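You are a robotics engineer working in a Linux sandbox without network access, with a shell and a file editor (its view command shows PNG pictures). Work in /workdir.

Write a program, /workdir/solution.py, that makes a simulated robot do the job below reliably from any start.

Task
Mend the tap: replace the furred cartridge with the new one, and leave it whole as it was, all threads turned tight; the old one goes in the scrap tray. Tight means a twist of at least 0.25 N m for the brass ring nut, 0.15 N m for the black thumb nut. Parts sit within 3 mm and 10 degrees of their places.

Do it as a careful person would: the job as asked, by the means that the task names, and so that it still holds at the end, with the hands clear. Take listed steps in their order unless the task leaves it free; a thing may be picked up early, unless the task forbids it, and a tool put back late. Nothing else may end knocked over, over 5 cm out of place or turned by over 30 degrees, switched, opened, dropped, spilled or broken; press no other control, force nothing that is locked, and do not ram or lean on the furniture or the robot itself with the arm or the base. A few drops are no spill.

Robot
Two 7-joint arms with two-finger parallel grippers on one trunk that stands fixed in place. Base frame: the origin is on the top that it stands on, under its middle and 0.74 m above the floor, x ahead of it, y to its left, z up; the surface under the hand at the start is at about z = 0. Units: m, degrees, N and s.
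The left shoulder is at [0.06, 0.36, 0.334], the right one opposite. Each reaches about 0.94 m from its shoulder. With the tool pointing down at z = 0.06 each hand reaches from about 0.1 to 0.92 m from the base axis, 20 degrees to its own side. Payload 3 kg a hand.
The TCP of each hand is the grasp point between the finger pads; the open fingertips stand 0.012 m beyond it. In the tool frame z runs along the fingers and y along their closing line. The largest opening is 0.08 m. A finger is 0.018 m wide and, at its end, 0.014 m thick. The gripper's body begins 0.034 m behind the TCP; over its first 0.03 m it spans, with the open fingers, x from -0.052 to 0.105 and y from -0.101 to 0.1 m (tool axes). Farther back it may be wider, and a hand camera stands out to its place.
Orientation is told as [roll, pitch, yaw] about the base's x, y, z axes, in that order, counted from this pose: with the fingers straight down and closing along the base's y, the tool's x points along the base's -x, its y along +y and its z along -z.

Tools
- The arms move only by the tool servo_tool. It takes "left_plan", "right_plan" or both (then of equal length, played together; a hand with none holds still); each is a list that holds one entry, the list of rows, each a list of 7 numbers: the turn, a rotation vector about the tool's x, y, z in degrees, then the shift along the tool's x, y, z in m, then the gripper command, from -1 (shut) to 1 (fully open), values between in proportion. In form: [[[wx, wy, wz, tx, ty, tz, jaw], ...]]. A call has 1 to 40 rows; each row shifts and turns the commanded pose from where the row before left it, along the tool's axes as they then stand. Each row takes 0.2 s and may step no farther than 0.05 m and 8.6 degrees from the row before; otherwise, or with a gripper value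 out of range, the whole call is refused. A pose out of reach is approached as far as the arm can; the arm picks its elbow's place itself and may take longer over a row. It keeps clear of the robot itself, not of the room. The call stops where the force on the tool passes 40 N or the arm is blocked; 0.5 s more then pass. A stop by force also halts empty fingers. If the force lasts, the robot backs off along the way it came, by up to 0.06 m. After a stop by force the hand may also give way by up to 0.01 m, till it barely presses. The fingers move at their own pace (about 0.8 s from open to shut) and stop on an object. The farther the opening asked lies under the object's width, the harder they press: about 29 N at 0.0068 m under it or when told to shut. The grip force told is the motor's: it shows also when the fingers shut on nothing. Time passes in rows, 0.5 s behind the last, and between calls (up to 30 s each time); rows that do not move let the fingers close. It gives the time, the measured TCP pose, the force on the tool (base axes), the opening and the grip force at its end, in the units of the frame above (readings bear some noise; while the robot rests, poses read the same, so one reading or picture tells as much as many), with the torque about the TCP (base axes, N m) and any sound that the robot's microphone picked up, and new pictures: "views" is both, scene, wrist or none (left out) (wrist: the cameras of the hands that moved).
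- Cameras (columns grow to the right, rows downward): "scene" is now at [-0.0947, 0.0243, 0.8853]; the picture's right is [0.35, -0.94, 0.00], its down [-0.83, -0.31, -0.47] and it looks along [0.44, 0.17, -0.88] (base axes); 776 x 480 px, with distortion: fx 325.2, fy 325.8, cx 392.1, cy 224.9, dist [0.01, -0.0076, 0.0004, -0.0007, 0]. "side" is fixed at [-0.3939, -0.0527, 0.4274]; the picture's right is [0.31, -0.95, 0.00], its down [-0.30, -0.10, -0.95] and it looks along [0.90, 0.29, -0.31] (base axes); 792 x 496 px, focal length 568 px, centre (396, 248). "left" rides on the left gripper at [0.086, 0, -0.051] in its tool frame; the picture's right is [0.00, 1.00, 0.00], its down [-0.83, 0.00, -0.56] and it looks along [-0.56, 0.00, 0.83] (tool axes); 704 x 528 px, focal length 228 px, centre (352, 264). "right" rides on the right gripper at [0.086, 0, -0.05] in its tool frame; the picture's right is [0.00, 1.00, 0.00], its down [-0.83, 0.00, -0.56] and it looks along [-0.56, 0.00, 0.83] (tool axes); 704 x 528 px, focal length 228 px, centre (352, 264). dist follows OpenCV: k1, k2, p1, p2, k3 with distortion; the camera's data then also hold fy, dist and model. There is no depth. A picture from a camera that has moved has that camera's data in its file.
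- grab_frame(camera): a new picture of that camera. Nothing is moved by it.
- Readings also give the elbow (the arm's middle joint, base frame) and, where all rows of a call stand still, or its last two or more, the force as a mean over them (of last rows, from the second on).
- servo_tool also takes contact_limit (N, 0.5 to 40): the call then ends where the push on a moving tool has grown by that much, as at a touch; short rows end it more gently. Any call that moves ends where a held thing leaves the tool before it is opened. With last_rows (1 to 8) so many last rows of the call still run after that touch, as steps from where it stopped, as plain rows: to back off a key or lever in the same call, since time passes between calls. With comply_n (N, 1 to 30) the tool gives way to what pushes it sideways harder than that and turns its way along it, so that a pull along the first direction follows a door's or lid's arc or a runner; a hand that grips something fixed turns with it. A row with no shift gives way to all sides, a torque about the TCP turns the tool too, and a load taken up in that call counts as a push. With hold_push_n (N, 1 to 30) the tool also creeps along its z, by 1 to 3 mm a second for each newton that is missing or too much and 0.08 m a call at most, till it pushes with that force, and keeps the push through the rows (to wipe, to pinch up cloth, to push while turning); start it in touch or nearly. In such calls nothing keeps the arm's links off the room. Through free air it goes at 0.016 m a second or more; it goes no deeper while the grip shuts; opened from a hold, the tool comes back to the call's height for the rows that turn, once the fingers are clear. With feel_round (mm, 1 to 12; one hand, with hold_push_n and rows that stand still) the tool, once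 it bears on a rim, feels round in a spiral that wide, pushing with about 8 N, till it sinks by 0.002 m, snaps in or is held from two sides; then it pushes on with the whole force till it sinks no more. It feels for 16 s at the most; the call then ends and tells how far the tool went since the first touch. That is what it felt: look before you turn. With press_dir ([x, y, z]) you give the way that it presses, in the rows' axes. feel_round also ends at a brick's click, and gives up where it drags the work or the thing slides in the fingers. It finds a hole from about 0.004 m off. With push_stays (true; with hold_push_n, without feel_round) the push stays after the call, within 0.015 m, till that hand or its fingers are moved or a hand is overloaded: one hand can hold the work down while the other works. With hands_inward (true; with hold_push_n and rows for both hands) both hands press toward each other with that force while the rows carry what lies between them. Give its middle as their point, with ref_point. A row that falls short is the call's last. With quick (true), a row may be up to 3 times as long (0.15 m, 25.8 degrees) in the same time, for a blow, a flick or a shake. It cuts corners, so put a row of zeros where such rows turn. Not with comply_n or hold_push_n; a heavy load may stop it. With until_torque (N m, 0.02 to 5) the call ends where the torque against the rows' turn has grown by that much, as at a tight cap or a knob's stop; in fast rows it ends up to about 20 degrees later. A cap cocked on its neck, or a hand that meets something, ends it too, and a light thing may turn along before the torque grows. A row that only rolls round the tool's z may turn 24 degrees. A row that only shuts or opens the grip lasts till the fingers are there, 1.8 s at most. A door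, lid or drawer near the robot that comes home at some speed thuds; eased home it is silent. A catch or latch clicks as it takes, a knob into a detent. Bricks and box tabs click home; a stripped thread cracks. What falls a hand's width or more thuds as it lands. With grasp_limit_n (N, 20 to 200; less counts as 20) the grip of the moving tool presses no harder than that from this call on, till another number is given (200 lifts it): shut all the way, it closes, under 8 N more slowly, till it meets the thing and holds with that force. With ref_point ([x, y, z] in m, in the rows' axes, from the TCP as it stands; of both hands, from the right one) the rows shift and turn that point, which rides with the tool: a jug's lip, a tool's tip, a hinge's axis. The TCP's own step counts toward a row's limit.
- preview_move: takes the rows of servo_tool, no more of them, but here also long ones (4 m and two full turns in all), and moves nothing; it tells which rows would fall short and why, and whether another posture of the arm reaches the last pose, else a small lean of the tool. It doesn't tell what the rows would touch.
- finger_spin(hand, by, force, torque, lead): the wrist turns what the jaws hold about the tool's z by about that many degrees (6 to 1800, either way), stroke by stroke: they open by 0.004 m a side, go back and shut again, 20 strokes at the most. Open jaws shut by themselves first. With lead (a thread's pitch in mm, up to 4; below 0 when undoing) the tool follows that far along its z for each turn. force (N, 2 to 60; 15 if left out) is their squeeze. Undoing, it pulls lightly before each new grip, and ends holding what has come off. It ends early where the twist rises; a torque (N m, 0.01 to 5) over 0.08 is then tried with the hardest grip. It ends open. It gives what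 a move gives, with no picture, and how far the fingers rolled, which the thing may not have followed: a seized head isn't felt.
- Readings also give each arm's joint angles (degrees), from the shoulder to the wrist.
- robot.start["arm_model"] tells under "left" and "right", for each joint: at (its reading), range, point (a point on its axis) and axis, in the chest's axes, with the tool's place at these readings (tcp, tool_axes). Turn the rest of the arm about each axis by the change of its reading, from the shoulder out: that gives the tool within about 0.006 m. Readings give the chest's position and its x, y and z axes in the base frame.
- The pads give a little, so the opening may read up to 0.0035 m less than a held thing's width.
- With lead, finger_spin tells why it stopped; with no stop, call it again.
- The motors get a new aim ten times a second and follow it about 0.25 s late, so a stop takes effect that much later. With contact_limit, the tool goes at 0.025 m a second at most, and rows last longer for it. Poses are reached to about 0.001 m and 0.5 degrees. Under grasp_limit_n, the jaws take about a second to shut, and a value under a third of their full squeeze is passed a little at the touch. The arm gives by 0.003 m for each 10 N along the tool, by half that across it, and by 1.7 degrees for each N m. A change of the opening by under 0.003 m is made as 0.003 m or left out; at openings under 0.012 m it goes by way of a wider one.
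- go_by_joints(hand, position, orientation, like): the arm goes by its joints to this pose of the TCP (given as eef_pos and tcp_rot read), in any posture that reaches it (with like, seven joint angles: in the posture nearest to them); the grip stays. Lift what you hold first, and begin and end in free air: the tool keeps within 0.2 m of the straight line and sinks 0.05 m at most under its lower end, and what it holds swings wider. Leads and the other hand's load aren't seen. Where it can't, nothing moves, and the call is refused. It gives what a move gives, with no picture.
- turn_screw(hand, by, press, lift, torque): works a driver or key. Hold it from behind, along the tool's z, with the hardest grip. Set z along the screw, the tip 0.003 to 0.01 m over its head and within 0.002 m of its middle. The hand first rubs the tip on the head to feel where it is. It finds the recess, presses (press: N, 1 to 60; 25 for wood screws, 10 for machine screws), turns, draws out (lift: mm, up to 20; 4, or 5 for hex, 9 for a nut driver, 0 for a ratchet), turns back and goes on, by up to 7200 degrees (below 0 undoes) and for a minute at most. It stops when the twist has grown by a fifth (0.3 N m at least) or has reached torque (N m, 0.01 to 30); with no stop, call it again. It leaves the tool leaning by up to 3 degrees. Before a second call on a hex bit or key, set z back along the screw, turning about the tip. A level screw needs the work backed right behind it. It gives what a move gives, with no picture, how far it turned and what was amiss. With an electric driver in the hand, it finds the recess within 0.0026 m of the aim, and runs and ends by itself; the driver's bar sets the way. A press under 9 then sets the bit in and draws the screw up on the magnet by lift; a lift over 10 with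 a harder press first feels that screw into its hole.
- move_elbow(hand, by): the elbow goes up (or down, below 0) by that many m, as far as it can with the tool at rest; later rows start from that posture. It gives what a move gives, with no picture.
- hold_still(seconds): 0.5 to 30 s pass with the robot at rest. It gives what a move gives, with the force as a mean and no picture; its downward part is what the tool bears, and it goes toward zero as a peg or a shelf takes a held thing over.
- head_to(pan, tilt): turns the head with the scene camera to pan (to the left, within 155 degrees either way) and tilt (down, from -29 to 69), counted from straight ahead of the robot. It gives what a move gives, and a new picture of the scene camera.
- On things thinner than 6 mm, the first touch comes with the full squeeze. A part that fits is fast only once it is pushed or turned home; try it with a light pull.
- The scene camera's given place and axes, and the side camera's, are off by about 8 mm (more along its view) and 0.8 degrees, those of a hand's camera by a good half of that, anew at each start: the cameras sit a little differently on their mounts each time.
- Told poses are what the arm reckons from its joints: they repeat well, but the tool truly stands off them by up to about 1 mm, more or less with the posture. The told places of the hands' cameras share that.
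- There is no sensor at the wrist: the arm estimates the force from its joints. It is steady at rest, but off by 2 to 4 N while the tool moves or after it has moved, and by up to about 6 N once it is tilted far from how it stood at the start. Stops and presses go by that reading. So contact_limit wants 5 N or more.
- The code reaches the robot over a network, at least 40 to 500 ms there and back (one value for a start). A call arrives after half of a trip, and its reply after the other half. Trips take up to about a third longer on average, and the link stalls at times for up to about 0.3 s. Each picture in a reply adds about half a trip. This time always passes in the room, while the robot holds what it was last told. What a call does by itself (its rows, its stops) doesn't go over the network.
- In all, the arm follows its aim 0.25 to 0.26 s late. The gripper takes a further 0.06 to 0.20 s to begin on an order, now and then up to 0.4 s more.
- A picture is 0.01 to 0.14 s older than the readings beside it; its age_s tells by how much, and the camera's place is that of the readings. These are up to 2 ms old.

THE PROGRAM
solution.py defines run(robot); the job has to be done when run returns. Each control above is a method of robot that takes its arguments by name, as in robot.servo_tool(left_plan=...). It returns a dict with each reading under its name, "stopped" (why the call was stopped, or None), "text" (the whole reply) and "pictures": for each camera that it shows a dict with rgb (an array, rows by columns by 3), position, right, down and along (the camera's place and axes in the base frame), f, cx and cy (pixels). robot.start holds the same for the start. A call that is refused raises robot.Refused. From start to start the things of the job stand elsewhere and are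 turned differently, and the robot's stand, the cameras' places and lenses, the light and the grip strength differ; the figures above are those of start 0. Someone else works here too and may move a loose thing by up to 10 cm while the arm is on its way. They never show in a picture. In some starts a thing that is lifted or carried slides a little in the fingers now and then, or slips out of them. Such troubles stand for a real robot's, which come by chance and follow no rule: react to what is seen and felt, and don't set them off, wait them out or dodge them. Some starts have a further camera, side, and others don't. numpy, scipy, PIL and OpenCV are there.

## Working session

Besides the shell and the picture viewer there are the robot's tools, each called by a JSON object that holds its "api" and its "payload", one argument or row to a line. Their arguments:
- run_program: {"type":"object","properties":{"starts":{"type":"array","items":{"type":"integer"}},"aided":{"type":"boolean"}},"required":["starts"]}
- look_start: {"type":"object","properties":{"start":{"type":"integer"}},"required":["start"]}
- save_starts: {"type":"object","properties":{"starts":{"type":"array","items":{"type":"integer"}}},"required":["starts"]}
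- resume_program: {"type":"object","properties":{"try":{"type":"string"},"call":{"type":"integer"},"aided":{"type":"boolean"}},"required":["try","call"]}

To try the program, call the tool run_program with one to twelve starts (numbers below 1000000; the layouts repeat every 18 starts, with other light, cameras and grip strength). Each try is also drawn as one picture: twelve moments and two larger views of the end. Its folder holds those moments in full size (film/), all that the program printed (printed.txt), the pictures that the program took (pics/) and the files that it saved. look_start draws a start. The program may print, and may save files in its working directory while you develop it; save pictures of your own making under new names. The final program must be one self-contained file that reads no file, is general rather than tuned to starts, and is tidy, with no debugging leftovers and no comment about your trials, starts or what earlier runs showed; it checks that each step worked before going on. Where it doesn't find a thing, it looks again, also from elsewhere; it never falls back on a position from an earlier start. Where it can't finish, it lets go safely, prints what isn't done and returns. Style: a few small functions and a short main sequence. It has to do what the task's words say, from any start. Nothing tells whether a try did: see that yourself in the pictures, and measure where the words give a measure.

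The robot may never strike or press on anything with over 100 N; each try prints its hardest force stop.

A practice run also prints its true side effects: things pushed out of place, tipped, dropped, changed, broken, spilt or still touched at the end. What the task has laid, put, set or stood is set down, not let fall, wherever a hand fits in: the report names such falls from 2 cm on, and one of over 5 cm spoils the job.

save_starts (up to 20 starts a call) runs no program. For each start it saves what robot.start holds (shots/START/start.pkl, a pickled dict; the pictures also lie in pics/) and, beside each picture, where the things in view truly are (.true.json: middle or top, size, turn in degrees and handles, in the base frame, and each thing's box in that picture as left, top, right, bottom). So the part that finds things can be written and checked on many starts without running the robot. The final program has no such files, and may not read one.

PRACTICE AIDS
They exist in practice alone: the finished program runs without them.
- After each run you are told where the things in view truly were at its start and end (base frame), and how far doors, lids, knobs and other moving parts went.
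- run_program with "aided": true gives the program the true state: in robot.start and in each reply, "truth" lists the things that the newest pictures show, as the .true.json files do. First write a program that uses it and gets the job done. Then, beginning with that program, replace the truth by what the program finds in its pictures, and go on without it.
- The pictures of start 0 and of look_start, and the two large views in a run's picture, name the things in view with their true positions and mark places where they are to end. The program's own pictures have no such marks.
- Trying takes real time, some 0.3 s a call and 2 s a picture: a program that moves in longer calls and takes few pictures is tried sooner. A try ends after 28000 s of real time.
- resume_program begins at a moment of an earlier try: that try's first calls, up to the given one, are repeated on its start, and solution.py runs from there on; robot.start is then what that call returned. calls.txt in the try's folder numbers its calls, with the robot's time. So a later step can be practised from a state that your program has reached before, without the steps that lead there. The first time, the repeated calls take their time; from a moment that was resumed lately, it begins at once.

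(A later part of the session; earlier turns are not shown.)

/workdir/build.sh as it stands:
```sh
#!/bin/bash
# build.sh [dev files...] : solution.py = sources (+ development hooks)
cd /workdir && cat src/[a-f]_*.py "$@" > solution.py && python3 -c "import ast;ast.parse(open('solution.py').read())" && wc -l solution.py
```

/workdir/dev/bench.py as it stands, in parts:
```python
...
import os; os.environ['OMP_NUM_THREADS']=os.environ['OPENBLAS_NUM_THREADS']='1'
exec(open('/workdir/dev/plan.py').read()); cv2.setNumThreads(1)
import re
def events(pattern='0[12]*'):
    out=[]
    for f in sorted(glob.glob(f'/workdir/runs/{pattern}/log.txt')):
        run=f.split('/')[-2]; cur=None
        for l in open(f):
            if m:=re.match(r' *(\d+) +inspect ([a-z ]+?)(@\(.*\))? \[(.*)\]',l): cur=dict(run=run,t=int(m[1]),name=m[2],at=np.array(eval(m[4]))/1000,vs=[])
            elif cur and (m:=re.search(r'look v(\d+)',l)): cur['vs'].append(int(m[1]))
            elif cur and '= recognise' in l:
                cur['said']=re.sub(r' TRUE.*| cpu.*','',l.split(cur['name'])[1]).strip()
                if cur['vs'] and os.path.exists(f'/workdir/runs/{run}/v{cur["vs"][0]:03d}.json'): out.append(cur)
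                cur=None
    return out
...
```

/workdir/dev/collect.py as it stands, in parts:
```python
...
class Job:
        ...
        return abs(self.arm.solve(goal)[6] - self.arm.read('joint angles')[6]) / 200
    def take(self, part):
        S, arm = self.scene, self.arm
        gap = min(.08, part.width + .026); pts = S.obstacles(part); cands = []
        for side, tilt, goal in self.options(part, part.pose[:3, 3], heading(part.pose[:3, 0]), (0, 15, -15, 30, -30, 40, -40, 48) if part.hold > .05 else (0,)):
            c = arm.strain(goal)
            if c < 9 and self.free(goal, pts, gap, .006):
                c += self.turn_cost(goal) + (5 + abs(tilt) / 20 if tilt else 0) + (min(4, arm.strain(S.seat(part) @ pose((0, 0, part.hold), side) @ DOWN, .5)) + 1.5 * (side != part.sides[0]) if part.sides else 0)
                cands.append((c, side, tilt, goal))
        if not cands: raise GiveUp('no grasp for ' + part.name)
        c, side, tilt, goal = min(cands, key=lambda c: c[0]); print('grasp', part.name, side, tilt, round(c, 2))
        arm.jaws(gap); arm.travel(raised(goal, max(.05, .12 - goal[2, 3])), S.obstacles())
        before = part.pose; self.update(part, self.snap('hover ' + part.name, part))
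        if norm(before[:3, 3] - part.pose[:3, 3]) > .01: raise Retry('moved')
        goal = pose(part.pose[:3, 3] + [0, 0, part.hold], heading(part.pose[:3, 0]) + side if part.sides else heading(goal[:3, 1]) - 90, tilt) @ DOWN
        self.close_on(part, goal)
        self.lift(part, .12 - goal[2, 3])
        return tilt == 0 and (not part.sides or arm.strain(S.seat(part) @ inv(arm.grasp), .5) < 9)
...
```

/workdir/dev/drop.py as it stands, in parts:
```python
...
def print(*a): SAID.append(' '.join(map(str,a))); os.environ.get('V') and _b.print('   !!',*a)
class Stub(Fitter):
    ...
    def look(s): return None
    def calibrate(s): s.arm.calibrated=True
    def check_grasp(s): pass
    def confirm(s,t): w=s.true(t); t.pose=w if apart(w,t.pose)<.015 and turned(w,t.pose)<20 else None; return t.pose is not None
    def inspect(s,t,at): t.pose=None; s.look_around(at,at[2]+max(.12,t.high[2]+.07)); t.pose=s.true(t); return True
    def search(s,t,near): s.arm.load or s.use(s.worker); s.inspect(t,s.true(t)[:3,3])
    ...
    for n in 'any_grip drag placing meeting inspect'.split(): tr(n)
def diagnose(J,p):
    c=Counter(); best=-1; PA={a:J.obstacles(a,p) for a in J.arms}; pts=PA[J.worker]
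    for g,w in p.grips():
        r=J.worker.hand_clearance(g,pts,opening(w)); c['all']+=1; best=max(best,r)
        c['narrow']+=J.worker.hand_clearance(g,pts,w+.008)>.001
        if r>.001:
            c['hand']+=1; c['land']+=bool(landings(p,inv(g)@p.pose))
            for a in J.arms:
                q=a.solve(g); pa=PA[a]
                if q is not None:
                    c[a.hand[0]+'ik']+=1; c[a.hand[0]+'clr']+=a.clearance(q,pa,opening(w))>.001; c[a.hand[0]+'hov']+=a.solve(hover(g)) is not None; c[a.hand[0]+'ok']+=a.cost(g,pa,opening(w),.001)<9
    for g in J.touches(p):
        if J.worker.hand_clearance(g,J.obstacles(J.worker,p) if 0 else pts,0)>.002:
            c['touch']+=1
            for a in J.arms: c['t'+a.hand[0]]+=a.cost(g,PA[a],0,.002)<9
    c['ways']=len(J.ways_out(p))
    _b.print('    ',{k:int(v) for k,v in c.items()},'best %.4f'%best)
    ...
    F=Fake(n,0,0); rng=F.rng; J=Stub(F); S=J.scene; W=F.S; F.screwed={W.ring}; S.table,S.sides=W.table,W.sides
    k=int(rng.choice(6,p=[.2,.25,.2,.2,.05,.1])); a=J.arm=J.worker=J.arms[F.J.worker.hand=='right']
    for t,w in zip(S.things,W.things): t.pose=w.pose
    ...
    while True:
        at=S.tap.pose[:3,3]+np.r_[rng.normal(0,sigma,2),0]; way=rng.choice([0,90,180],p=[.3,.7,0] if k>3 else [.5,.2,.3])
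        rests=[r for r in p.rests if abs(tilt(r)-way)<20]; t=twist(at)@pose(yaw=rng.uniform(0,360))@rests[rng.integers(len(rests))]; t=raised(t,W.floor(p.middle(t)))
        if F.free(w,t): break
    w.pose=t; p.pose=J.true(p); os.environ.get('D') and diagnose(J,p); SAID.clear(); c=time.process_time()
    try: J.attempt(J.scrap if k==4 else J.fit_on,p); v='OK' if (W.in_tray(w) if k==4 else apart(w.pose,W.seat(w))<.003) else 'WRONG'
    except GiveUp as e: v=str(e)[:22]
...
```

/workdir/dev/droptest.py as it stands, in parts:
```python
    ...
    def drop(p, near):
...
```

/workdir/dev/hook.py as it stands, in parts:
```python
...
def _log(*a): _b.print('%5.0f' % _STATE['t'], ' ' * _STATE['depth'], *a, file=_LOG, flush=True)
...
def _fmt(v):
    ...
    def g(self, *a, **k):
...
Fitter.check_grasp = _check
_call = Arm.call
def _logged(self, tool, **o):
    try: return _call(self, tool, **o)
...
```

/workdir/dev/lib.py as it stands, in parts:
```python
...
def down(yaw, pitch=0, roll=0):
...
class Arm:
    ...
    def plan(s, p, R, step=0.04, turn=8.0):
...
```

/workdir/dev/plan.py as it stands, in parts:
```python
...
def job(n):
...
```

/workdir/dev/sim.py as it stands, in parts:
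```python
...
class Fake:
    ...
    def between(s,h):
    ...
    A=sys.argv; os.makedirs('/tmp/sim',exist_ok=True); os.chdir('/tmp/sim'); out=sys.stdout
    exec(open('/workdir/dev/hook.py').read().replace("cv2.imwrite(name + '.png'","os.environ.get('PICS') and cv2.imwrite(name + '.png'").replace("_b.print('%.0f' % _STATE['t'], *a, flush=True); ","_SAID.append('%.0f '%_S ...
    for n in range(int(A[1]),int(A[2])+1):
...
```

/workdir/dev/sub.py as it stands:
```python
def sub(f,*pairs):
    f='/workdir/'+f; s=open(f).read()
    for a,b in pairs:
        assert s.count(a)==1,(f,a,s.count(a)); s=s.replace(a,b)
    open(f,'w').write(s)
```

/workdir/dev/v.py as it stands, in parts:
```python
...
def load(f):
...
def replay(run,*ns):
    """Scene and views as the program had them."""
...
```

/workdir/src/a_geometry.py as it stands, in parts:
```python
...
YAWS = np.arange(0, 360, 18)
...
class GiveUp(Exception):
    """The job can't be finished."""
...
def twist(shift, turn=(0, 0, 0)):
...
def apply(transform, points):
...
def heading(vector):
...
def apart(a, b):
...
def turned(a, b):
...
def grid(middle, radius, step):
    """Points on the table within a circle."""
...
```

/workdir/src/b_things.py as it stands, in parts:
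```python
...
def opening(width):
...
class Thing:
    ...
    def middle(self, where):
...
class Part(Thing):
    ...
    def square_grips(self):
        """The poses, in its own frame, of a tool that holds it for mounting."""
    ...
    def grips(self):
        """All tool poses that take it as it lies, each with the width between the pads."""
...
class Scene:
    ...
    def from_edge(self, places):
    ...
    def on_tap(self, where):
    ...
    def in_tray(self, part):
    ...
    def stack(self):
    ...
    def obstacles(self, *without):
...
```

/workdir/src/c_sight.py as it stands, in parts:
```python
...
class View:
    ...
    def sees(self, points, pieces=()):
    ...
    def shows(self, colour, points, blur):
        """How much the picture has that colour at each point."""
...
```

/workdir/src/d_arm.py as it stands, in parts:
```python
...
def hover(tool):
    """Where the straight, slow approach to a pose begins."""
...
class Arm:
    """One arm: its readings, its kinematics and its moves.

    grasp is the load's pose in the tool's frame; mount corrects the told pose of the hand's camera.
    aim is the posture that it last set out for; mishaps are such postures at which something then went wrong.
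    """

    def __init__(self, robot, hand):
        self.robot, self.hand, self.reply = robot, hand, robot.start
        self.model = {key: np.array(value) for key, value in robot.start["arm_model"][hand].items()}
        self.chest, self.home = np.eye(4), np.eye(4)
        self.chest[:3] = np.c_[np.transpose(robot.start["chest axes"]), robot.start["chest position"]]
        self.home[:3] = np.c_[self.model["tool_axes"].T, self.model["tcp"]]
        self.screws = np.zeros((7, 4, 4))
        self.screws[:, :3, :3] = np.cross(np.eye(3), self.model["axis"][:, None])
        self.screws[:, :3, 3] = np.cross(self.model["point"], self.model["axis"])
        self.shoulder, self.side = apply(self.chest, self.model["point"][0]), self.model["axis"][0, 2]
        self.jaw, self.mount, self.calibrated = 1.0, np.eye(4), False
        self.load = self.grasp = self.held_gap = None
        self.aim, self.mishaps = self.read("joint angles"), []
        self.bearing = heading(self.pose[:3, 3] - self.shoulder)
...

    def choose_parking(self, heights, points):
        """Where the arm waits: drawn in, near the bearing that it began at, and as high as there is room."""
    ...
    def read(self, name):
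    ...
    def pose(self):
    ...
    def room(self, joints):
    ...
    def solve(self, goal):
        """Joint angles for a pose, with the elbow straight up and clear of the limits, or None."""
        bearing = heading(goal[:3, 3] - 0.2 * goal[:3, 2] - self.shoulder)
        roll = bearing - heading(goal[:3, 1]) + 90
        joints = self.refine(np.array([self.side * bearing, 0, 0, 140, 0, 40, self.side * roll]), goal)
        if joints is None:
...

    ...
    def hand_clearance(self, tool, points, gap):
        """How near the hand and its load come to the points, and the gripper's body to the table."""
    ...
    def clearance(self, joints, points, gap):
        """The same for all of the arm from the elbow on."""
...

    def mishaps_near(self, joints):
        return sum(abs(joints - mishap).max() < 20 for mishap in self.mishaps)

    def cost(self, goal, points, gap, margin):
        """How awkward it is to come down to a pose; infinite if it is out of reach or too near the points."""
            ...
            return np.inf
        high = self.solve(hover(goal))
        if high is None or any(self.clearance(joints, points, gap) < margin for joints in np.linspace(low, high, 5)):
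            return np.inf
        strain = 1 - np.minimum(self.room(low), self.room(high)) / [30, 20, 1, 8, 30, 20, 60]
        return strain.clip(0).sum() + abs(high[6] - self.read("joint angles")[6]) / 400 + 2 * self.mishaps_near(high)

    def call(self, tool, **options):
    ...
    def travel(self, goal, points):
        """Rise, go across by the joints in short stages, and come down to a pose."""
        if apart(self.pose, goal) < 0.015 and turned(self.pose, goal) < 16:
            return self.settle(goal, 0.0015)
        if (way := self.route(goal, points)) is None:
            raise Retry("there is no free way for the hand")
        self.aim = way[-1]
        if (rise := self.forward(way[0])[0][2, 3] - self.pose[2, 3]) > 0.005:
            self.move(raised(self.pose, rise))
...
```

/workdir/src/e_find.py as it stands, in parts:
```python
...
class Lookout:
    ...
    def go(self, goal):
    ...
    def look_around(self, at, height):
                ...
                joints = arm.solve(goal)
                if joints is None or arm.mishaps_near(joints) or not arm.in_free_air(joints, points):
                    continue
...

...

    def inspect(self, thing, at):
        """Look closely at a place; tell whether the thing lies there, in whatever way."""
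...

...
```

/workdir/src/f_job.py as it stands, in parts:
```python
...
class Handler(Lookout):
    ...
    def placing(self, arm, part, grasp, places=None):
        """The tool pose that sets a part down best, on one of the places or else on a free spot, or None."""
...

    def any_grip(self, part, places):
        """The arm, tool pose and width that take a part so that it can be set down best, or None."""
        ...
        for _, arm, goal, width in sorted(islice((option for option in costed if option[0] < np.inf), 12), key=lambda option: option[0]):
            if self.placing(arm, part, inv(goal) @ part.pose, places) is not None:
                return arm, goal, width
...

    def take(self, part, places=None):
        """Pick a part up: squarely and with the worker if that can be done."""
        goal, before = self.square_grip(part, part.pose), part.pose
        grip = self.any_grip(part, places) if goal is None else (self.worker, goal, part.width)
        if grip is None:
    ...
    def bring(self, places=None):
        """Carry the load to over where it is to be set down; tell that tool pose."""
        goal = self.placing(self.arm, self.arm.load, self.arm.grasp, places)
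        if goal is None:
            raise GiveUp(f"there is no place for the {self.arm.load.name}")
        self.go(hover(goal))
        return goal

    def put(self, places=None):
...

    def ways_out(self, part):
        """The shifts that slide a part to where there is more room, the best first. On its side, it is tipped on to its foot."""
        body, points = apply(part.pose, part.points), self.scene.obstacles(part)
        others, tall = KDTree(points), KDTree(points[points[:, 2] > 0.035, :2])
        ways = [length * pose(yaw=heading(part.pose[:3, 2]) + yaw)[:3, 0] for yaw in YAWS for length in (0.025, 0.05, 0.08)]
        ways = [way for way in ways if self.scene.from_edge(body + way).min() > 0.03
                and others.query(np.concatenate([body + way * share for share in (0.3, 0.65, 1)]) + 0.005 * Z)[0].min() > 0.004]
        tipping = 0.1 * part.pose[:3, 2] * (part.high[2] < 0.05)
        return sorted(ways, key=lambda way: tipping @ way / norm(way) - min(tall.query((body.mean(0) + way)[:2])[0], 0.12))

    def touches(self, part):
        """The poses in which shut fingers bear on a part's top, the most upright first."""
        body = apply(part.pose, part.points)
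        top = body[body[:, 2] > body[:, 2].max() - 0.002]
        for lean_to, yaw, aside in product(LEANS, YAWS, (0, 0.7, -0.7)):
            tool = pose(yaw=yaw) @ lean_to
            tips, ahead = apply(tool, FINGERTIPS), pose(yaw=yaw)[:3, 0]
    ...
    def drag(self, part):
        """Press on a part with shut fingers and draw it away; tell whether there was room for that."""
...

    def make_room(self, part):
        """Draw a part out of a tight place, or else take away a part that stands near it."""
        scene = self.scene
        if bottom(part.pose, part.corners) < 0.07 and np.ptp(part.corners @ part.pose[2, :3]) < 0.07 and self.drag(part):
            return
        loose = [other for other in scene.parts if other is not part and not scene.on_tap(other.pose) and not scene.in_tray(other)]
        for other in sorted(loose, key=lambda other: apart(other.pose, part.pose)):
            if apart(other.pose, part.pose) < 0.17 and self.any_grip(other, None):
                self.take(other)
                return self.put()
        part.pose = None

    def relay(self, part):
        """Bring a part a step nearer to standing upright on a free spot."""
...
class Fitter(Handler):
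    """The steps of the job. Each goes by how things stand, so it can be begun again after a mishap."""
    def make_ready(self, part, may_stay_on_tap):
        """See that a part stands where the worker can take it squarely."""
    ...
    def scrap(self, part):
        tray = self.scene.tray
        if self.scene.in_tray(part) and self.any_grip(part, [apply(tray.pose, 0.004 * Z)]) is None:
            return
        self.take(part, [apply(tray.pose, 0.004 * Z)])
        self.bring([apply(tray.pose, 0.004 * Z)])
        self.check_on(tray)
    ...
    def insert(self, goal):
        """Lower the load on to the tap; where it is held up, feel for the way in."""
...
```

```bash
cd /workdir && python3 - <<'EOF'
import sys; sys.path.insert(0,'dev')
from sub import sub
sub('src/f_job.py',
 ('def any_grip(self, part, places):','def any_grip(self, part):'),
 ('self.placing(arm, part, inv(goal) @ part.pose, places) is not None','self.placing(arm, part, inv(goal) @ part.pose) is not None'),
 ('def take(self, part, places=None):','def take(self, part):'),
 ('self.any_grip(part, places) if goal','self.any_grip(part) if goal'),
 ('self.any_grip(other, None)','self.any_grip(other)'),
 ('''        if self.scene.in_tray(part) and self.any_grip(part, [apply(tray.pose, 0.004 * Z)]) is None:
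            return
        self.take(part, [apply(tray.pose, 0.004 * Z)])
''','''        if self.scene.in_tray(part) and not self.any_grip(part):
            return
        self.make_ready(part, may_stay_on_tap=True)
        self.take(part)
'''))
EOF
(timeout 560 python3 dev/drop.py 200 269 .12 > /tmp/d1.txt 2>&1 & (python3 dev/drop.py 71,88 - .12; timeout 520 python3 dev/sim.py 0 4 .15 .5) > /tmp/d2.txt 2>&1; wait); cat /tmp/d1.txt /tmp/d2.txt | cut -c1-200 | head -30
```

```text
205 l new cartridge (-148 -39 17 y168 t90) -> (-148 -39 17 y180 t90) too much went wrong cpu 20 [] ['there was no room to take ']
207 l mixer lever (121 -145 19 y37 t90) -> (0 0 129 y-0 t0) OK cpu 2 ['7 SHORT left (162 173 83 y82 t155)'] ['the fingers met something ']
223 l furred cartridge (69 92 18 y102 t90) -> (201 42 18 y126 t90) too much went wrong cpu 19 [] ['there was no room to take ']
226 r brass ring nut (287 6 21 y85 t180) -> (0 -0 102 y0 t0) OK cpu 5 ['12 TOUCH right (525 -390 25 y-135 t180) 0.0'] ['t (525 -390 25 y-135 t180)']
231 r chrome cover (-310 -186 28 y-79 t90) -> (-310 -186 28 y-79 t90) too much went wrong cpu 93 [] ['there was no room to take ']
235 l chrome cover (286 7 4 y-2 t0) -> (0 0 98 y52 t0) OK cpu 0 ['10 TOUCH left (178 40 38 y45 t180) 0.0'] [' (178 40 38 y45 t180) 0.0']
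238 l mixer lever (-172 -103 21 y-24 t180) -> (52 85 301 y135 t90) too much went wrong cpu 47 [] ['there is no free way for t']
{'OK': 2}
0 FAILED ['black thumb nut', 'new cartridge', 'loose', 'scrap'] t 666 cpu 419 events 1 
    92 SIM moved new cartridge (-178 1 0 y-65 t0) 
    666 Stopped: the black thumb nut is not to be found. Not done: take off the black thumb nut, take off the mixer lever, take off th
```

```bash
cd /workdir && grep -v '^ *[0-9]* *\. \|look v' /tmp/sim/0/log.txt | sed 's/black thumb nut/knob/g; s/  */ /g' | cut -c1-150 | sed -n 1,32p; grep -c . src/f_job.py; pgrep -fa "dev/" | head -3
```

```text
 0 survey
 0 = recognise tap (367.2 240.5 -0.0 y-133 t0) share 0.64 cpu 3.9
 5 calibrate
 13 = recognise leaflet (580.9 45.2 0.0 y-122 t0) share 0.95 cpu 2.9
 23 = calibrate (-0.0 0.1 0.1 y-0 t0) None share 0.95 cpu 7.8
 26 search scrap tray [367, 240, 0]
 34 inspect scrap tray [184, 71, 0]
 44 = recognise scrap tray (184.0 71.0 0.0 y45 t0) share 0.89 cpu 3.0
 44 search new cartridge [367, 240, 0]
 53 inspect new cartridge [408, 371, 0]
 62 = recognise new cartridge (408.5 370.6 0.0 y160 t0) share 0.77 cpu 17.7
 62 take_off knob@(375.0 247.0 150.0 y-135 t0)
 62 relay knob@(375.0 247.0 150.0 y-135 t0)
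 62 take knob@(375.0 247.0 150.0 y-135 t0)
 68 = confirm knob@(375.0 247.0 149.8 y-135 t0) share 0.89 cpu 0.2
 72 spin knob@(375.0 247.0 149.8 y-135 t0) -1
 92 !!! SIM moved new cartridge (-178 1 0 y-65 t0)
 94 put
 105 = confirm knob share 0.22 cpu 0.2
 105 find knob [507, 380, 0]
 105 inspect knob [507, 380, 0]
 114 = recognise knob None share 0.28 cpu 5.3
 114 search knob [507, 380, 0]
 123 inspect knob [252, 645, 0]
 132 = recognise knob None share 0.06 cpu 4.9
 132 inspect knob [163, 547, 12]
 142 = recognise knob None share 0.11 cpu 4.2
 142 inspect knob [211, 595, 12]
 151 = recognise knob None share 0.08 cpu 4.3
 163 inspect knob [321, 246, 30]
 172 = recognise knob None share 0.14 cpu 2.6
 172 inspect knob [498, 397, 12]
337
449 bash /dev/fd/3
4074 bash /dev/fd/3
4075 bash /dev/fd/3
```

```bash
cd /workdir && cat > /tmp/k.py <<'EOF'
exec(open('/workdir/dev/plan.py').read())
import re
rows=[]
for f in sorted(glob.glob('/workdir/runs/019*/log.txt')+glob.glob('/workdir/runs/020*/log.txt')):
    run=f.split('/')[-2]; last=None
    for l in open(f):
        if m:=re.search(r'look v(\d+)',l): last=int(m[1])
        if (m:=re.search(r'= confirm ([a-z ]+)@\((\S+) (\S+) (\S+) ',l)) and float(m[4])<2 and 'tray' not in m[1]:
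            S,(v,)=replay(run,last); p=[p for p in S.parts if p.name==m[1]][0]
            at=np.array([float(m[2]),float(m[3]),0])/1000; p.pose=pose(at,heading(p.pose[:3,0])); g=grid(p.middle(p.pose),p.size/2+.02,.004)
            out=[]
            for known in (1,0):
                if not known: p.pose=None
                s=g[v.sees(g)]; 
                if known:
                    s=s[np.all([v.sees(s+d) for d in (.004*X,-.004*X,.004*Y,-.004*Y)],0)]
                out+= [int((v.shows('table',s,2)<th).sum()) for th in (.03,.1)]
            rows.append((run,last,m[1][:5],*out))
A=np.array([r[3:] for r in rows]); print(len(A)); print(np.percentile(A,[0,10,50,90,97,100],axis=0))
print(sorted(rows,key=lambda r:-r[3])[:6]); print(sorted(rows,key=lambda r:r[5])[:4])
EOF
python3 /tmp/k.py 2>&1 | tail -12 | cut -c1-420
```

```text
88
[[  0.     0.    22.    26.  ]
 [  0.     0.    25.    33.  ]
 [  0.     0.    97.   118.  ]
 [  0.     0.   130.9  157.3 ]
 [  0.     0.39 143.29 184.  ]
 [ 11.    12.   159.   197.  ]]
[('019_start123', 22, 'mixer', 11, 12, 114, 132), ('019_start120', 20, 'black', 0, 0, 31, 41), ('019_start120', 26, 'chrom', 0, 0, 139, 182), ('019_start120', 28, 'brass', 0, 0, 134, 157), ('019_start120', 32, 'new c', 0, 2, 77, 99), ('019_start120', 36, 'new c', 0, 0, 112, 128)]
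[('020_start13', 31, 'black', 0, 0, 22, 26), ('020_start0', 24, 'black', 0, 0, 23, 32), ('020_start0', 36, 'black', 0, 0, 23, 34), ('020_start13', 20, 'black', 0, 0, 23, 33)]
```

```bash
cd /workdir && python3 - <<'EOF'
import sys; sys.path.insert(0,'dev')
from sub import sub
sub('src/e_find.py',
 ('''    def inspect(self, thing, at):''','''    def is_bare(self, at, radius):
        """Take one picture; tell whether nothing has been put on the table round a point."""
        view, points = self.look(), grid(at, radius, 0.004)
        return (view.shows("table", points[view.sees(points)], 2) < 0.1).sum() < 18

    def inspect(self, thing, at):'''))
sub('src/f_job.py',
 ('''        """Carry the load to over where it is to be set down; tell that tool pose."""
        goal = self.placing(self.arm, self.arm.load, self.arm.grasp, places)
        if goal is None:
            raise GiveUp(f"there is no place for the {self.arm.load.name}")
        self.go(hover(goal))
        return goal
''','''        """Carry the load to over one of the places, or else over a spot that is still bare; tell the pose to set it down."""
        arm, scene = self.arm, self.scene
        while (goal := self.placing(arm, arm.load, arm.grasp, places)) is not None:
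            self.go(hover(goal))
            spot = arm.load.middle(goal @ arm.grasp) * (1, 1, 0)
            if places or self.is_bare(spot, arm.load.size / 2 + 0.02):
                return goal
            scene.table = scene.table[norm(scene.table - spot, axis=1) > 0.12]
        raise GiveUp(f"there is no place for the {arm.load.name}")
'''))
sub('dev/drop.py',('''    def check_grasp(s): pass
''','''    def check_grasp(s): pass
    def is_bare(s,*a): return True
'''))
sub('dev/hook.py',('''_call = Arm.call
''','''def _bare(self, at, radius):
    view, points = self.look(), grid(at, radius, 0.004); n = (view.shows("table", points[view.sees(points)], 2) < 0.1).sum()
    _log('= bare', n, _fmt(at)); return n < 18
Fitter.is_bare = _bare
_call = Arm.call
'''))
EOF
V=1 D=1 timeout 500 python3 dev/drop.py 238,205,223 - .12 2>&1 | cut -c1-210 | grep -v "placing.*None" | awk '!s[$0]++' | head -44
```

```text
     {'all': 430, 'narrow': 329, 'hand': 329, 'land': 329, 'lik': 258, 'lclr': 255, 'lhov': 245, 'lok': 242, 'rik': 6, 'rclr': 4, 'rhov': 5, 'rok': 0, 'touch': 1130, 'tl': 827, 'tr': 0, 'ways': 59} best 0.0460
   placing left ['', '(424 442 21 y-159 t180)', ''] (426 515 14 y-162 t180)
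   any_grip left ['(424 442 21 y-159 t180)'] ('left', '(424 442 14 y151 t180)', 0.038)
   meeting left [] True
   !! Trying again: there is no free way for the hand.
   inspect left ['(398 513 21 y-58 t180)', ''] True
   placing left ['', '(398 513 21 y-58 t180)', ''] (399 513 14 y-108 t180)
   any_grip left ['(398 513 21 y-58 t180)'] ('left', '(398 513 14 y-108 t180)', 0.038)
238 l mixer lever (-172 -103 21 y-24 t180) -> (52 85 301 y135 t90) too much went wrong cpu 39 [] ['there is no free way for t']
     {'all': 64, 'narrow': 0, 'touch': 1182, 'tl': 909, 'tr': 100, 'ways': 9} best 0.0000
   any_grip left ['(452 379 17 y33 t90)'] False
   inspect left ['(431 365 17 y45 t90)', ''] True
   drag left ['(431 365 17 y45 t90)'] True
   !! Trying again: there was no room to take the new cartridge.
   any_grip left ['(431 365 17 y45 t90)'] False
   inspect left ['(452 379 17 y45 t90)', ''] True
   drag left ['(452 379 17 y45 t90)'] True
   any_grip left ['(452 379 17 y45 t90)'] False
205 l new cartridge (-148 -39 17 y168 t90) -> (-148 -39 17 y180 t90) too much went wrong cpu 28 [] ['there was no room to take ']
     {'all': 64, 'narrow': 0, 'touch': 137, 'tl': 102, 'tr': 117, 'ways': 26} best 0.0000
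   any_grip left ['(391 133 18 y-33 t90)'] False
   inspect left ['(341 136 18 y-9 t90)', ''] True
   drag left ['(341 136 18 y-9 t90)'] True
   !! Trying again: there was no room to take the furred cartridge.
   any_grip left ['(341 136 18 y-9 t90)'] False
   inspect right ['(325 116 18 y-9 t90)', ''] True
   drag right ['(325 116 18 y-9 t90)'] True
   any_grip right ['(325 116 18 y-9 t90)'] False
   inspect right ['(341 136 18 y-9 t90)', ''] True
   drag right ['(341 136 18 y-9 t90)'] True
   any_grip right ['(341 136 18 y-9 t90)'] False
   inspect left ['(325 116 18 y-9 t90)', ''] True
   drag left ['(325 116 18 y-9 t90)'] True
   any_grip left ['(325 116 18 y-9 t90)'] False
   inspect left ['(283 89 18 y-9 t90)', ''] True
   drag left ['(283 89 18 y-9 t90)'] True
   any_grip left ['(283 89 18 y-9 t90)'] False
   inspect right ['(262 75 18 y-9 t90)', ''] True
   drag right ['(262 75 18 y-9 t90)'] True
   any_grip right ['(262 75 18 y-9 t90)'] False
   inspect right ['(329 119 18 y-9 t90)', ''] True
   drag right ['(329 119 18 y-9 t90)'] True
   any_grip right ['(329 119 18 y-9 t90)'] False
   inspect left ['(329 119 18 y-9 t90)', ''] True
```

```bash
cd /workdir && python3 - <<'EOF'
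s=open('dev/drop.py').read()
if 'blockers' not in s:
    s=s.replace("    c['ways']=len(J.ways_out(p))","    blockers=Counter(t.name+str(w) for g,w in p.grips() for t in J.scene.things if t is not p and t.pose is not None and J.worker.hand_clearance(g,apply(t.pose,t.points),opening(w))<.001); _b.print('     blocked by',dict(blockers),'of',dict(Counter(w for g,w in p.grips())))\n    c['ways']=len(J.ways_out(p))\n    if os.environ['D']=='2': raise GiveUp('stop')")
    s=s.replace("os.environ.get('D') and diagnose(J,p); SAID.clear(); c=time.process_time()\n    try: ","SAID.clear(); c=time.process_time()\n    try: os.environ.get('D') and diagnose(J,p); ")
    open('dev/drop.py','w').write(s)
EOF
D=2 timeout 500 python3 dev/drop.py 205,223,220 - .12 2>&1 | cut -c1-210 | head
```

```text
     blocked by {'black thumb nut0.009': 28, 'brass ring nut0.009': 11, 'tap0.009': 7, 'scrap tray0.009': 7, 'leaflet0.009': 7, 'wall0.009': 7, 'mixer lever0.009': 9, 'chrome cover0.009': 7, 'furred cartridge0.
205 l new cartridge (-148 -39 17 y168 t90) -> (-148 -39 17 y168 t90) stop cpu 14 [] []
     blocked by {'leaflet0.009': 28, 'tap0.009': 7, 'scrap tray0.009': 7, 'wall0.009': 7, 'black thumb nut0.009': 7, 'mixer lever0.009': 7, 'chrome cover0.009': 7, 'brass ring nut0.009': 7, 'new cartridge0.009'
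223 l furred cartridge (69 92 18 y102 t90) -> (69 92 18 y102 t90) stop cpu 3 [] []
     blocked by {'leaflet0.009': 21, 'tap0.009': 7, 'scrap tray0.009': 7, 'wall0.009': 7, 'black thumb nut0.009': 7, 'mixer lever0.009': 7, 'chrome cover0.009': 7, 'brass ring nut0.009': 7, 'new cartridge0.009'
220 l furred cartridge (-210 31 18 y103 t90) -> (-210 31 18 y103 t90) stop cpu 12 [] []
{'stop': 3}
```

```bash
cd /workdir && sed -i 's/blockers=Counter(t.name+str(w) for g,w in p.grips() for t in J.scene.things if t is not p/blockers=Counter(t.name[:5]+str(w)[3:] for g,w in p.grips() if bottom(g,BODY_CORNERS)>.001 for t in J.scene.things if t is not p/' dev/drop.py && D=2 timeout 500 python3 dev/drop.py 205,223,220 - .12 2>&1 | cut -c1-240 | head -8
```

```text
     blocked by {'black09': 21, 'brass09': 4, 'mixer09': 2, 'chrom35': 28, 'tap35': 1, 'brass35': 1} of {0.009: 28, 0.035: 36}
205 l new cartridge (-148 -39 17 y168 t90) -> (-148 -39 17 y168 t90) stop cpu 9 [] []
     blocked by {'leafl09': 21, 'tap35': 14, 'leafl35': 21} of {0.009: 28, 0.035: 36}
223 l furred cartridge (69 92 18 y102 t90) -> (69 92 18 y102 t90) stop cpu 3 [] []
     blocked by {'leafl09': 14, 'leafl35': 4, 'chrom35': 4, 'black35': 2} of {0.009: 28, 0.035: 36}
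220 l furred cartridge (-210 31 18 y103 t90) -> (-210 31 18 y103 t90) stop cpu 9 [] []
{'stop': 3}
```

```bash
cd /workdir && cat > /tmp/k.py <<'EOF'
import sys; sys.argv=['x','238','-','.12']
s=open('/workdir/dev/drop.py').read()
s=s.replace("def diagnose","""_tr=Arm.travel
def _t(self,goal,points):
    try: return _tr(self,goal,points)
    except Retry:
        q=self.read('joint angles'); _b.print(self.hand,[f.name for f in traceback.extract_stack()[-5:-1]],P(self.pose),P(goal),q.round(),'clear now %.3f'%self.clearance(q,points,self.gap),'goal',self.solve(goal).round(),'%.3f'%self.clearance(self.solve(goal),points,self.gap)); raise GiveUp('x')
Arm.travel=_t
def diagnose""")
exec(s)
EOF
timeout 300 python3 /tmp/k.py 2>&1 | cut -c1-300 | head
```

```text
238 l mixer lever (-172 -103 21 y-24 t180) -> (52 85 301 y135 t90) CRASH   File "<string>", line 27, in _t | AttributeError: 'NoneType' object has no attribute 'round' |  cpu 2 [] []
{'CRASH   File': 1}
```

```bash
cd /workdir && sed -i "s/,'goal',self.solve(goal).round(),'%.3f'%self.clearance(self.solve(goal),points,self.gap))/)/" /tmp/k.py && timeout 300 python3 /tmp/k.py 2>&1 | cut -c1-300 | head -3
```

```text
right ['make_ready', 'relay', 'hand_over', 'go'] (239 -71 620 y-122 t180) (400 41 300 y-180 t90) [ 58. -32.   0. 107.  -0. 105.   0.] clear now 0.046
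238 l mixer lever (-172 -103 21 y-24 t180) -> (52 85 301 y135 t90) x cpu 3 [] []
{'x': 1}
```

```bash
cd /workdir && python3 - <<'EOF'
import sys; sys.path.insert(0,'dev')
from sub import sub
sub('src/d_arm.py',
 ('''        roll = bearing - heading(goal[:3, 1]) + 90
''','''        roll = bearing + 90 - heading(goal[:3, 1] + goal[:3, 2] * goal[2, 1] / (1.001 - goal[2, 2]))
'''))
s=open('src/f_job.py').read()
a=s.index('    def ways_out(self'); b=s.index('    def touches(self')
s=s[:a]+'''    def ways_out(self, part):
        """The shifts that slide a part clear: first those that bring it within reach, then those to more room."""
        scene, body, grips = self.scene, apply(part.pose, part.points), list(part.grips())[::3]
        points = {arm: self.obstacles(arm, part) for arm in self.arms}
        others = KDTree(scene.obstacles(part))

        def drawback(way):
            within_reach = any(arm.cost(twist(way) @ goal, points[arm], opening(width), 0.005) < np.inf
                               for goal, width in grips for arm in self.arms)
            return not within_reach, -others.query(body.mean(0) + way + 0.06 * Z)[0]

        ways = [length * pose(yaw=yaw)[:3, 0] for yaw in YAWS for length in (0.025, 0.05, 0.08, 0.12)]
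        return sorted((way for way in ways if scene.from_edge(body + way).min() > 0.03 and others.query(
            np.concatenate([body + way * share + 0.005 * Z for share in (0.2, 0.4, 0.6, 0.8, 1)]))[0].min() > 0.004), key=drawback)

'''+s[b:]
a=s.index('    def make_room(self'); b=s.index('    def relay(self')
s=s[:a]+'''    def make_room(self, part):
        """Take away a part that stands near a part, or else draw that one out of its tight place."""
        scene = self.scene
        loose = [other for other in scene.parts if other is not part and not scene.on_tap(other.pose) and not scene.in_tray(other)]
        for other in sorted(loose, key=lambda other: apart(other.pose, part.pose)):
            if apart(other.pose, part.pose) < 0.14 and self.any_grip(other):
                self.take(other)
                return self.put()
        if apply(part.pose, part.corners)[:, 2].max() > 0.075 or not self.drag(part):
            part.pose = None

'''+s[b:]
open('src/f_job.py','w').write(s)
sub('dev/drop.py',('''k=int(rng.choice(6,p=[.2,.25,.2,.2,.05,.1]));''','''k=int(os.environ.get('K') or rng.choice(6,p=[.2,.25,.2,.2,.05,.1]));'''),
('''way=rng.choice([0,90,180]''','''at=apply(S.tap.pose,np.array([rng.uniform(0,.22),rng.normal(0,.07),0])) if k==4 else at; way=rng.choice([0,90,180]'''))
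EOF
((timeout 560 python3 dev/drop.py 238,205,223,71,88 - .12; timeout 300 python3 dev/drop.py 300 329 .12) > /tmp/d1.txt 2>&1 & K=4 timeout 560 python3 dev/drop.py 400 429 .12 > /tmp/d2.txt 2>&1; wait); cat /tmp/d1.txt /tmp/d2.txt | cut -c1-200 | head -30
```

```text
{'OK': 5}
303 r mixer lever (36 -112 0 y-36 t0) -> (36 -112 0 y-36 t0) too much went wrong cpu 22 [] ['there is no free way for t']
305 l brass ring nut (-13 -165 24 y58 t90) -> (-38 -169 0 y58 t0) too much went wrong cpu 19 ['50 SHORT left (267 372 69 y-145 t155)'] ['the fingers met something ']
306 l black thumb nut (74 -25 17 y-56 t180) -> (74 -25 17 y-56 t180) too much went wrong cpu 171 [] ['there was no room to take ']
401 l furred cartridge (142 -1 18 y166 t90) -> (142 -1 18 y166 t90) too much went wrong cpu 28 [] ['there was no room to take ']
404 r furred cartridge (97 27 0 y-40 t0) -> (97 27 0 y-40 t0) too much went wrong cpu 5 [] ['there was no room to take ']
407 l furred cartridge (94 -96 18 y-23 t90) -> (-12 -151 17 y-20 t90) too much went wrong cpu 182 ['45 SHORT right (265 355 433 y-162 t180)'] ['there is no free way for t']
413 l furred cartridge (7 -85 17 y-3 t90) -> (269 -21 4 y135 t0) OK cpu 6 ['20 TOUCH right (244 289 48 y18 t170) 0.0'] ['there was no room to take ']
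418 l furred cartridge (156 9 18 y-113 t90) -> (260 -9 4 y-9 t0) OK cpu 6 ['53 TOUCH right (259 140 47 y180 t180) 0.0'] ['there was no room to take ']
421 l furred cartridge (138 -43 17 y103 t90) -> (260 -9 4 y-9 t0) OK cpu 7 ['16 TOUCH right (255 190 48 y-54 t170) 0.0'] ['there was no room to take ']
426 l furred cartridge (70 -53 17 y38 t90) -> (259 -9 4 y9 t0) OK cpu 8 ['68 TOUCH right (266 316 47 y-144 t180) 0.0'] ['there was no room to take ']
{'OK': 23, 'too much wen': 2, 'too much wen*': 1, 'OK*': 4}
```

```bash
cd /workdir && sed -i "s/'238'/'303,407'/" /tmp/k.py && (timeout 300 python3 /tmp/k.py 2>&1 | cut -c1-260 | head -5) & cd /workdir; V=1 timeout 300 python3 dev/drop.py 305 305 .12 2>&1 | cut -c1-200 | grep -v "placing" | head -14; wait
```

```text
left ['make_ready', 'relay', 'take', 'go'] (247 76 620 y123 t180) (270 -331 113 y99 t160) [ 57. -32.   0. 107.   0. 105.  -0.] clear now 0.039
303 r mixer lever (36 -112 0 y-36 t0) -> (36 -112 0 y-36 t0) x cpu 2 [] []
{'x': 1, 'OK': 1}
   any_grip left ['(232 338 24 y-77 t90)'] False
   inspect right ['(246 358 0 y-135 t0)', ''] True
   drag right ['(246 358 0 y-135 t0)'] True
   !! Trying again: there was no room to take the brass ring nut.
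   any_grip right ['(246 358 0 y-135 t0)'] ('left', '(246 358 17 y-145 t155)', 0.048)
   !! SIM SHORT left (267 372 69 y-145 t155)
   !! SIM SHORT left (267 372 69 y-145 t155)
   !! Trying again: the fingers met something on the way down.
   any_grip left ['(246 358 0 y-135 t0)'] ('left', '(246 358 17 y145 t155)', 0.048)
   !! SIM SHORT left (265 345 65 y145 t155)
   !! SIM SHORT left (265 345 65 y145 t155)
   !! Trying again: the fingers met something on the way down.
   any_grip left ['(246 358 0 y-135 t0)'] ('left', '(246 358 17 y35 t155)', 0.048)
   !! SIM SHORT left (267 372 69 y35 t155)
```

```bash
cd /workdir && python3 - <<'EOF'
import sys; sys.path.insert(0,'dev')
from sub import sub
sub('src/d_arm.py',
 ('aim is the posture that it last set out for; mishaps are such postures at which something then went wrong.','aim is the pose that it last set out for; mishaps are such poses after which something went wrong.'),
 ('self.aim, self.mishaps = self.read("joint angles"), []','self.aim, self.mishaps = self.pose, []'),
 ('''    def mishaps_near(self, joints):
        return sum(abs(joints - mishap).max() < 20 for mishap in self.mishaps)''','''    def mishaps_near(self, goal):
        return sum(apart(goal, mishap) < 0.04 and turned(goal, mishap) < 25 for mishap in self.mishaps)'''),
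 ('''        high = self.solve(hover(goal))
        if high is None or any(self.clearance(joints, points, gap) < margin for joints in np.linspace(low, high, 5)):
            return np.inf
''','''        high = self.solve(hover(goal))
        if high is None or self.clearance(high, points, gap) < 0.022 or self.solve(between(goal, hover(goal), 0.5)) is None:
            return np.inf
        if any(self.clearance(joints, points, gap) < margin for joints in np.linspace(low, high, 4, endpoint=False)):
            return np.inf
'''),
 ('self.mishaps_near(high)','self.mishaps_near(hover(goal))'),
 ('''        self.aim = way[-1]
''',''),
 ('''        if apart(self.pose, goal) < 0.015 and turned(self.pose, goal) < 16:
''','''        self.aim = goal
        if apart(self.pose, goal) < 0.015 and turned(self.pose, goal) < 16:
'''))
sub('src/e_find.py',('arm.mishaps_near(joints)','arm.mishaps_near(goal)'))
EOF
cat > /tmp/k3.py <<'EOF'
exec(open('/workdir/dev/plan.py').read())
for n in (0,3,16):
    J,S,T=job(n); a=J.worker
    for arm in J.arms: arm.choose_parking((0.62,0.56,0.5),S.obstacles())
    pts=J.obstacles(a,S.tap,*S.stack())
    print(n,[' '.join('%.1f'%a.cost(p.pose@g,pts,opening(p.width),.004) for g in p.square_grips()[:20]) for p in S.parts[:5]])
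    print('  hover clearance',[round(min(a.clearance(q,pts,opening(p.width)) for g in p.square_grips() if (q:=a.solve(hover(p.pose@g))) is not None),3) for p in S.parts[:5]])
EOF
python3 /tmp/k3.py | sed 's/np.float64//g' | cut -c1-330; ((timeout 500 python3 dev/drop.py 303,305,407 - .12; timeout 400 python3 dev/drop.py 330 369 .12) > /tmp/d1.txt 2>&1 & timeout 540 python3 dev/sim.py 2 5 .1 .5 > /tmp/d2.txt 2>&1; wait); cat /tmp/d1.txt /tmp/d2.txt | cut -c1-200 | head -30
```

```text
0 ['0.4 0.4 0.3 0.3 0.3 0.2 0.2 0.3 0.3 0.4 0.5 0.9 1.2 inf inf inf 1.2 0.9 0.6 0.5', '0.6 0.5', '0.5 0.4 0.4 0.4 0.3 0.3 0.3 0.3 0.4 0.4 0.6 0.9 1.3 inf inf inf 1.3 1.0 0.6 0.5', '0.5 0.4 0.4 0.4 0.3 0.3 0.3 0.3 0.4 0.4 0.6 0.9 1.3 inf inf inf 1.3 1.0 0.6 0.5', '0.3 0.5 0.6 inf']
  hover clearance [(0.136), (0.136), (0.136), (0.136), (0.136)]
3 ['1.3 1.0 0.9 0.9 0.8 0.8 0.8 0.8 0.9 0.9 0.9 1.0 1.0 1.2 1.5 1.9 inf inf inf 1.7', '1.0 1.4', '1.4 1.1 1.0 1.0 0.9 0.9 0.8 0.9 0.9 1.0 1.0 1.1 1.1 1.3 1.6 2.0 inf inf inf 1.8', '1.4 1.1 1.0 1.0 0.9 0.9 0.8 0.9 0.9 1.0 1.0 1.1 1.1 1.3 1.6 2.0 inf inf inf 1.8', '0.9 1.4 1.0 1.9']
  hover clearance [(0.119), (0.119), (0.119), (0.119), (0.119)]
16 ['0.8 0.7 0.7 0.7 0.6 0.6 0.7 0.7 0.8 0.8 1.1 1.4 1.8 inf inf 1.8 1.5 1.1 0.9 0.8', '1.1 0.8', '0.9 0.8 0.8 0.7 0.7 0.7 0.7 0.8 0.8 0.9 1.2 1.5 1.8 inf inf 1.9 1.5 1.2 1.0 0.9', '0.9 0.8 0.8 0.7 0.7 0.7 0.7 0.8 0.8 0.9 1.2 1.5 1.8 inf inf 1.9 1.5 1.2 0.9 0.9', '0.7 0.9 1.1 1.9']
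  hover clearance [(0.125), (0.125), (0.125), (0.125), (0.125)]
{'OK': 3}
332 r black thumb nut (49 -15 30 y-153 t90) -> (49 -15 30 y-153 t90) too much went wrong cpu 39 [] ['there was no room to take ']
337 r black thumb nut (-32 -71 17 y89 t180) -> (-32 -71 17 y89 t180) too much went wrong cpu 193 [] ['there was no room to take ']
344 l brass ring nut (56 29 18 y109 t0) -> (61 39 0 y109 t0) too much went wrong cpu 31 [] ['there was no room to take ']
349 l mixer lever (151 1 0 y127 t0) -> (0 0 129 y-0 t0) OK cpu 8 ['144 TOUCH left (250 160 17 y42 t150) 0.0'] ['the jaws did not get what ']
2 OK t 417 cpu 102 events 1
3 OK t 493 cpu 97 events 1
4 OK t 399 cpu 56 events 0
5 OK t 640 cpu 131 events 3
```

```bash
cd /workdir && mkdir -p old/src_021 && cp src/*.py old/src_021/ && ./build.sh dev/hook.py && pgrep -fc "dev/(sim|drop|bench)"; free -m | head -2
```

```text
1484 solution.py
0
               total        used        free      shared  buff/cache   available
Mem:            3984         333        3567          13         317        3650
```

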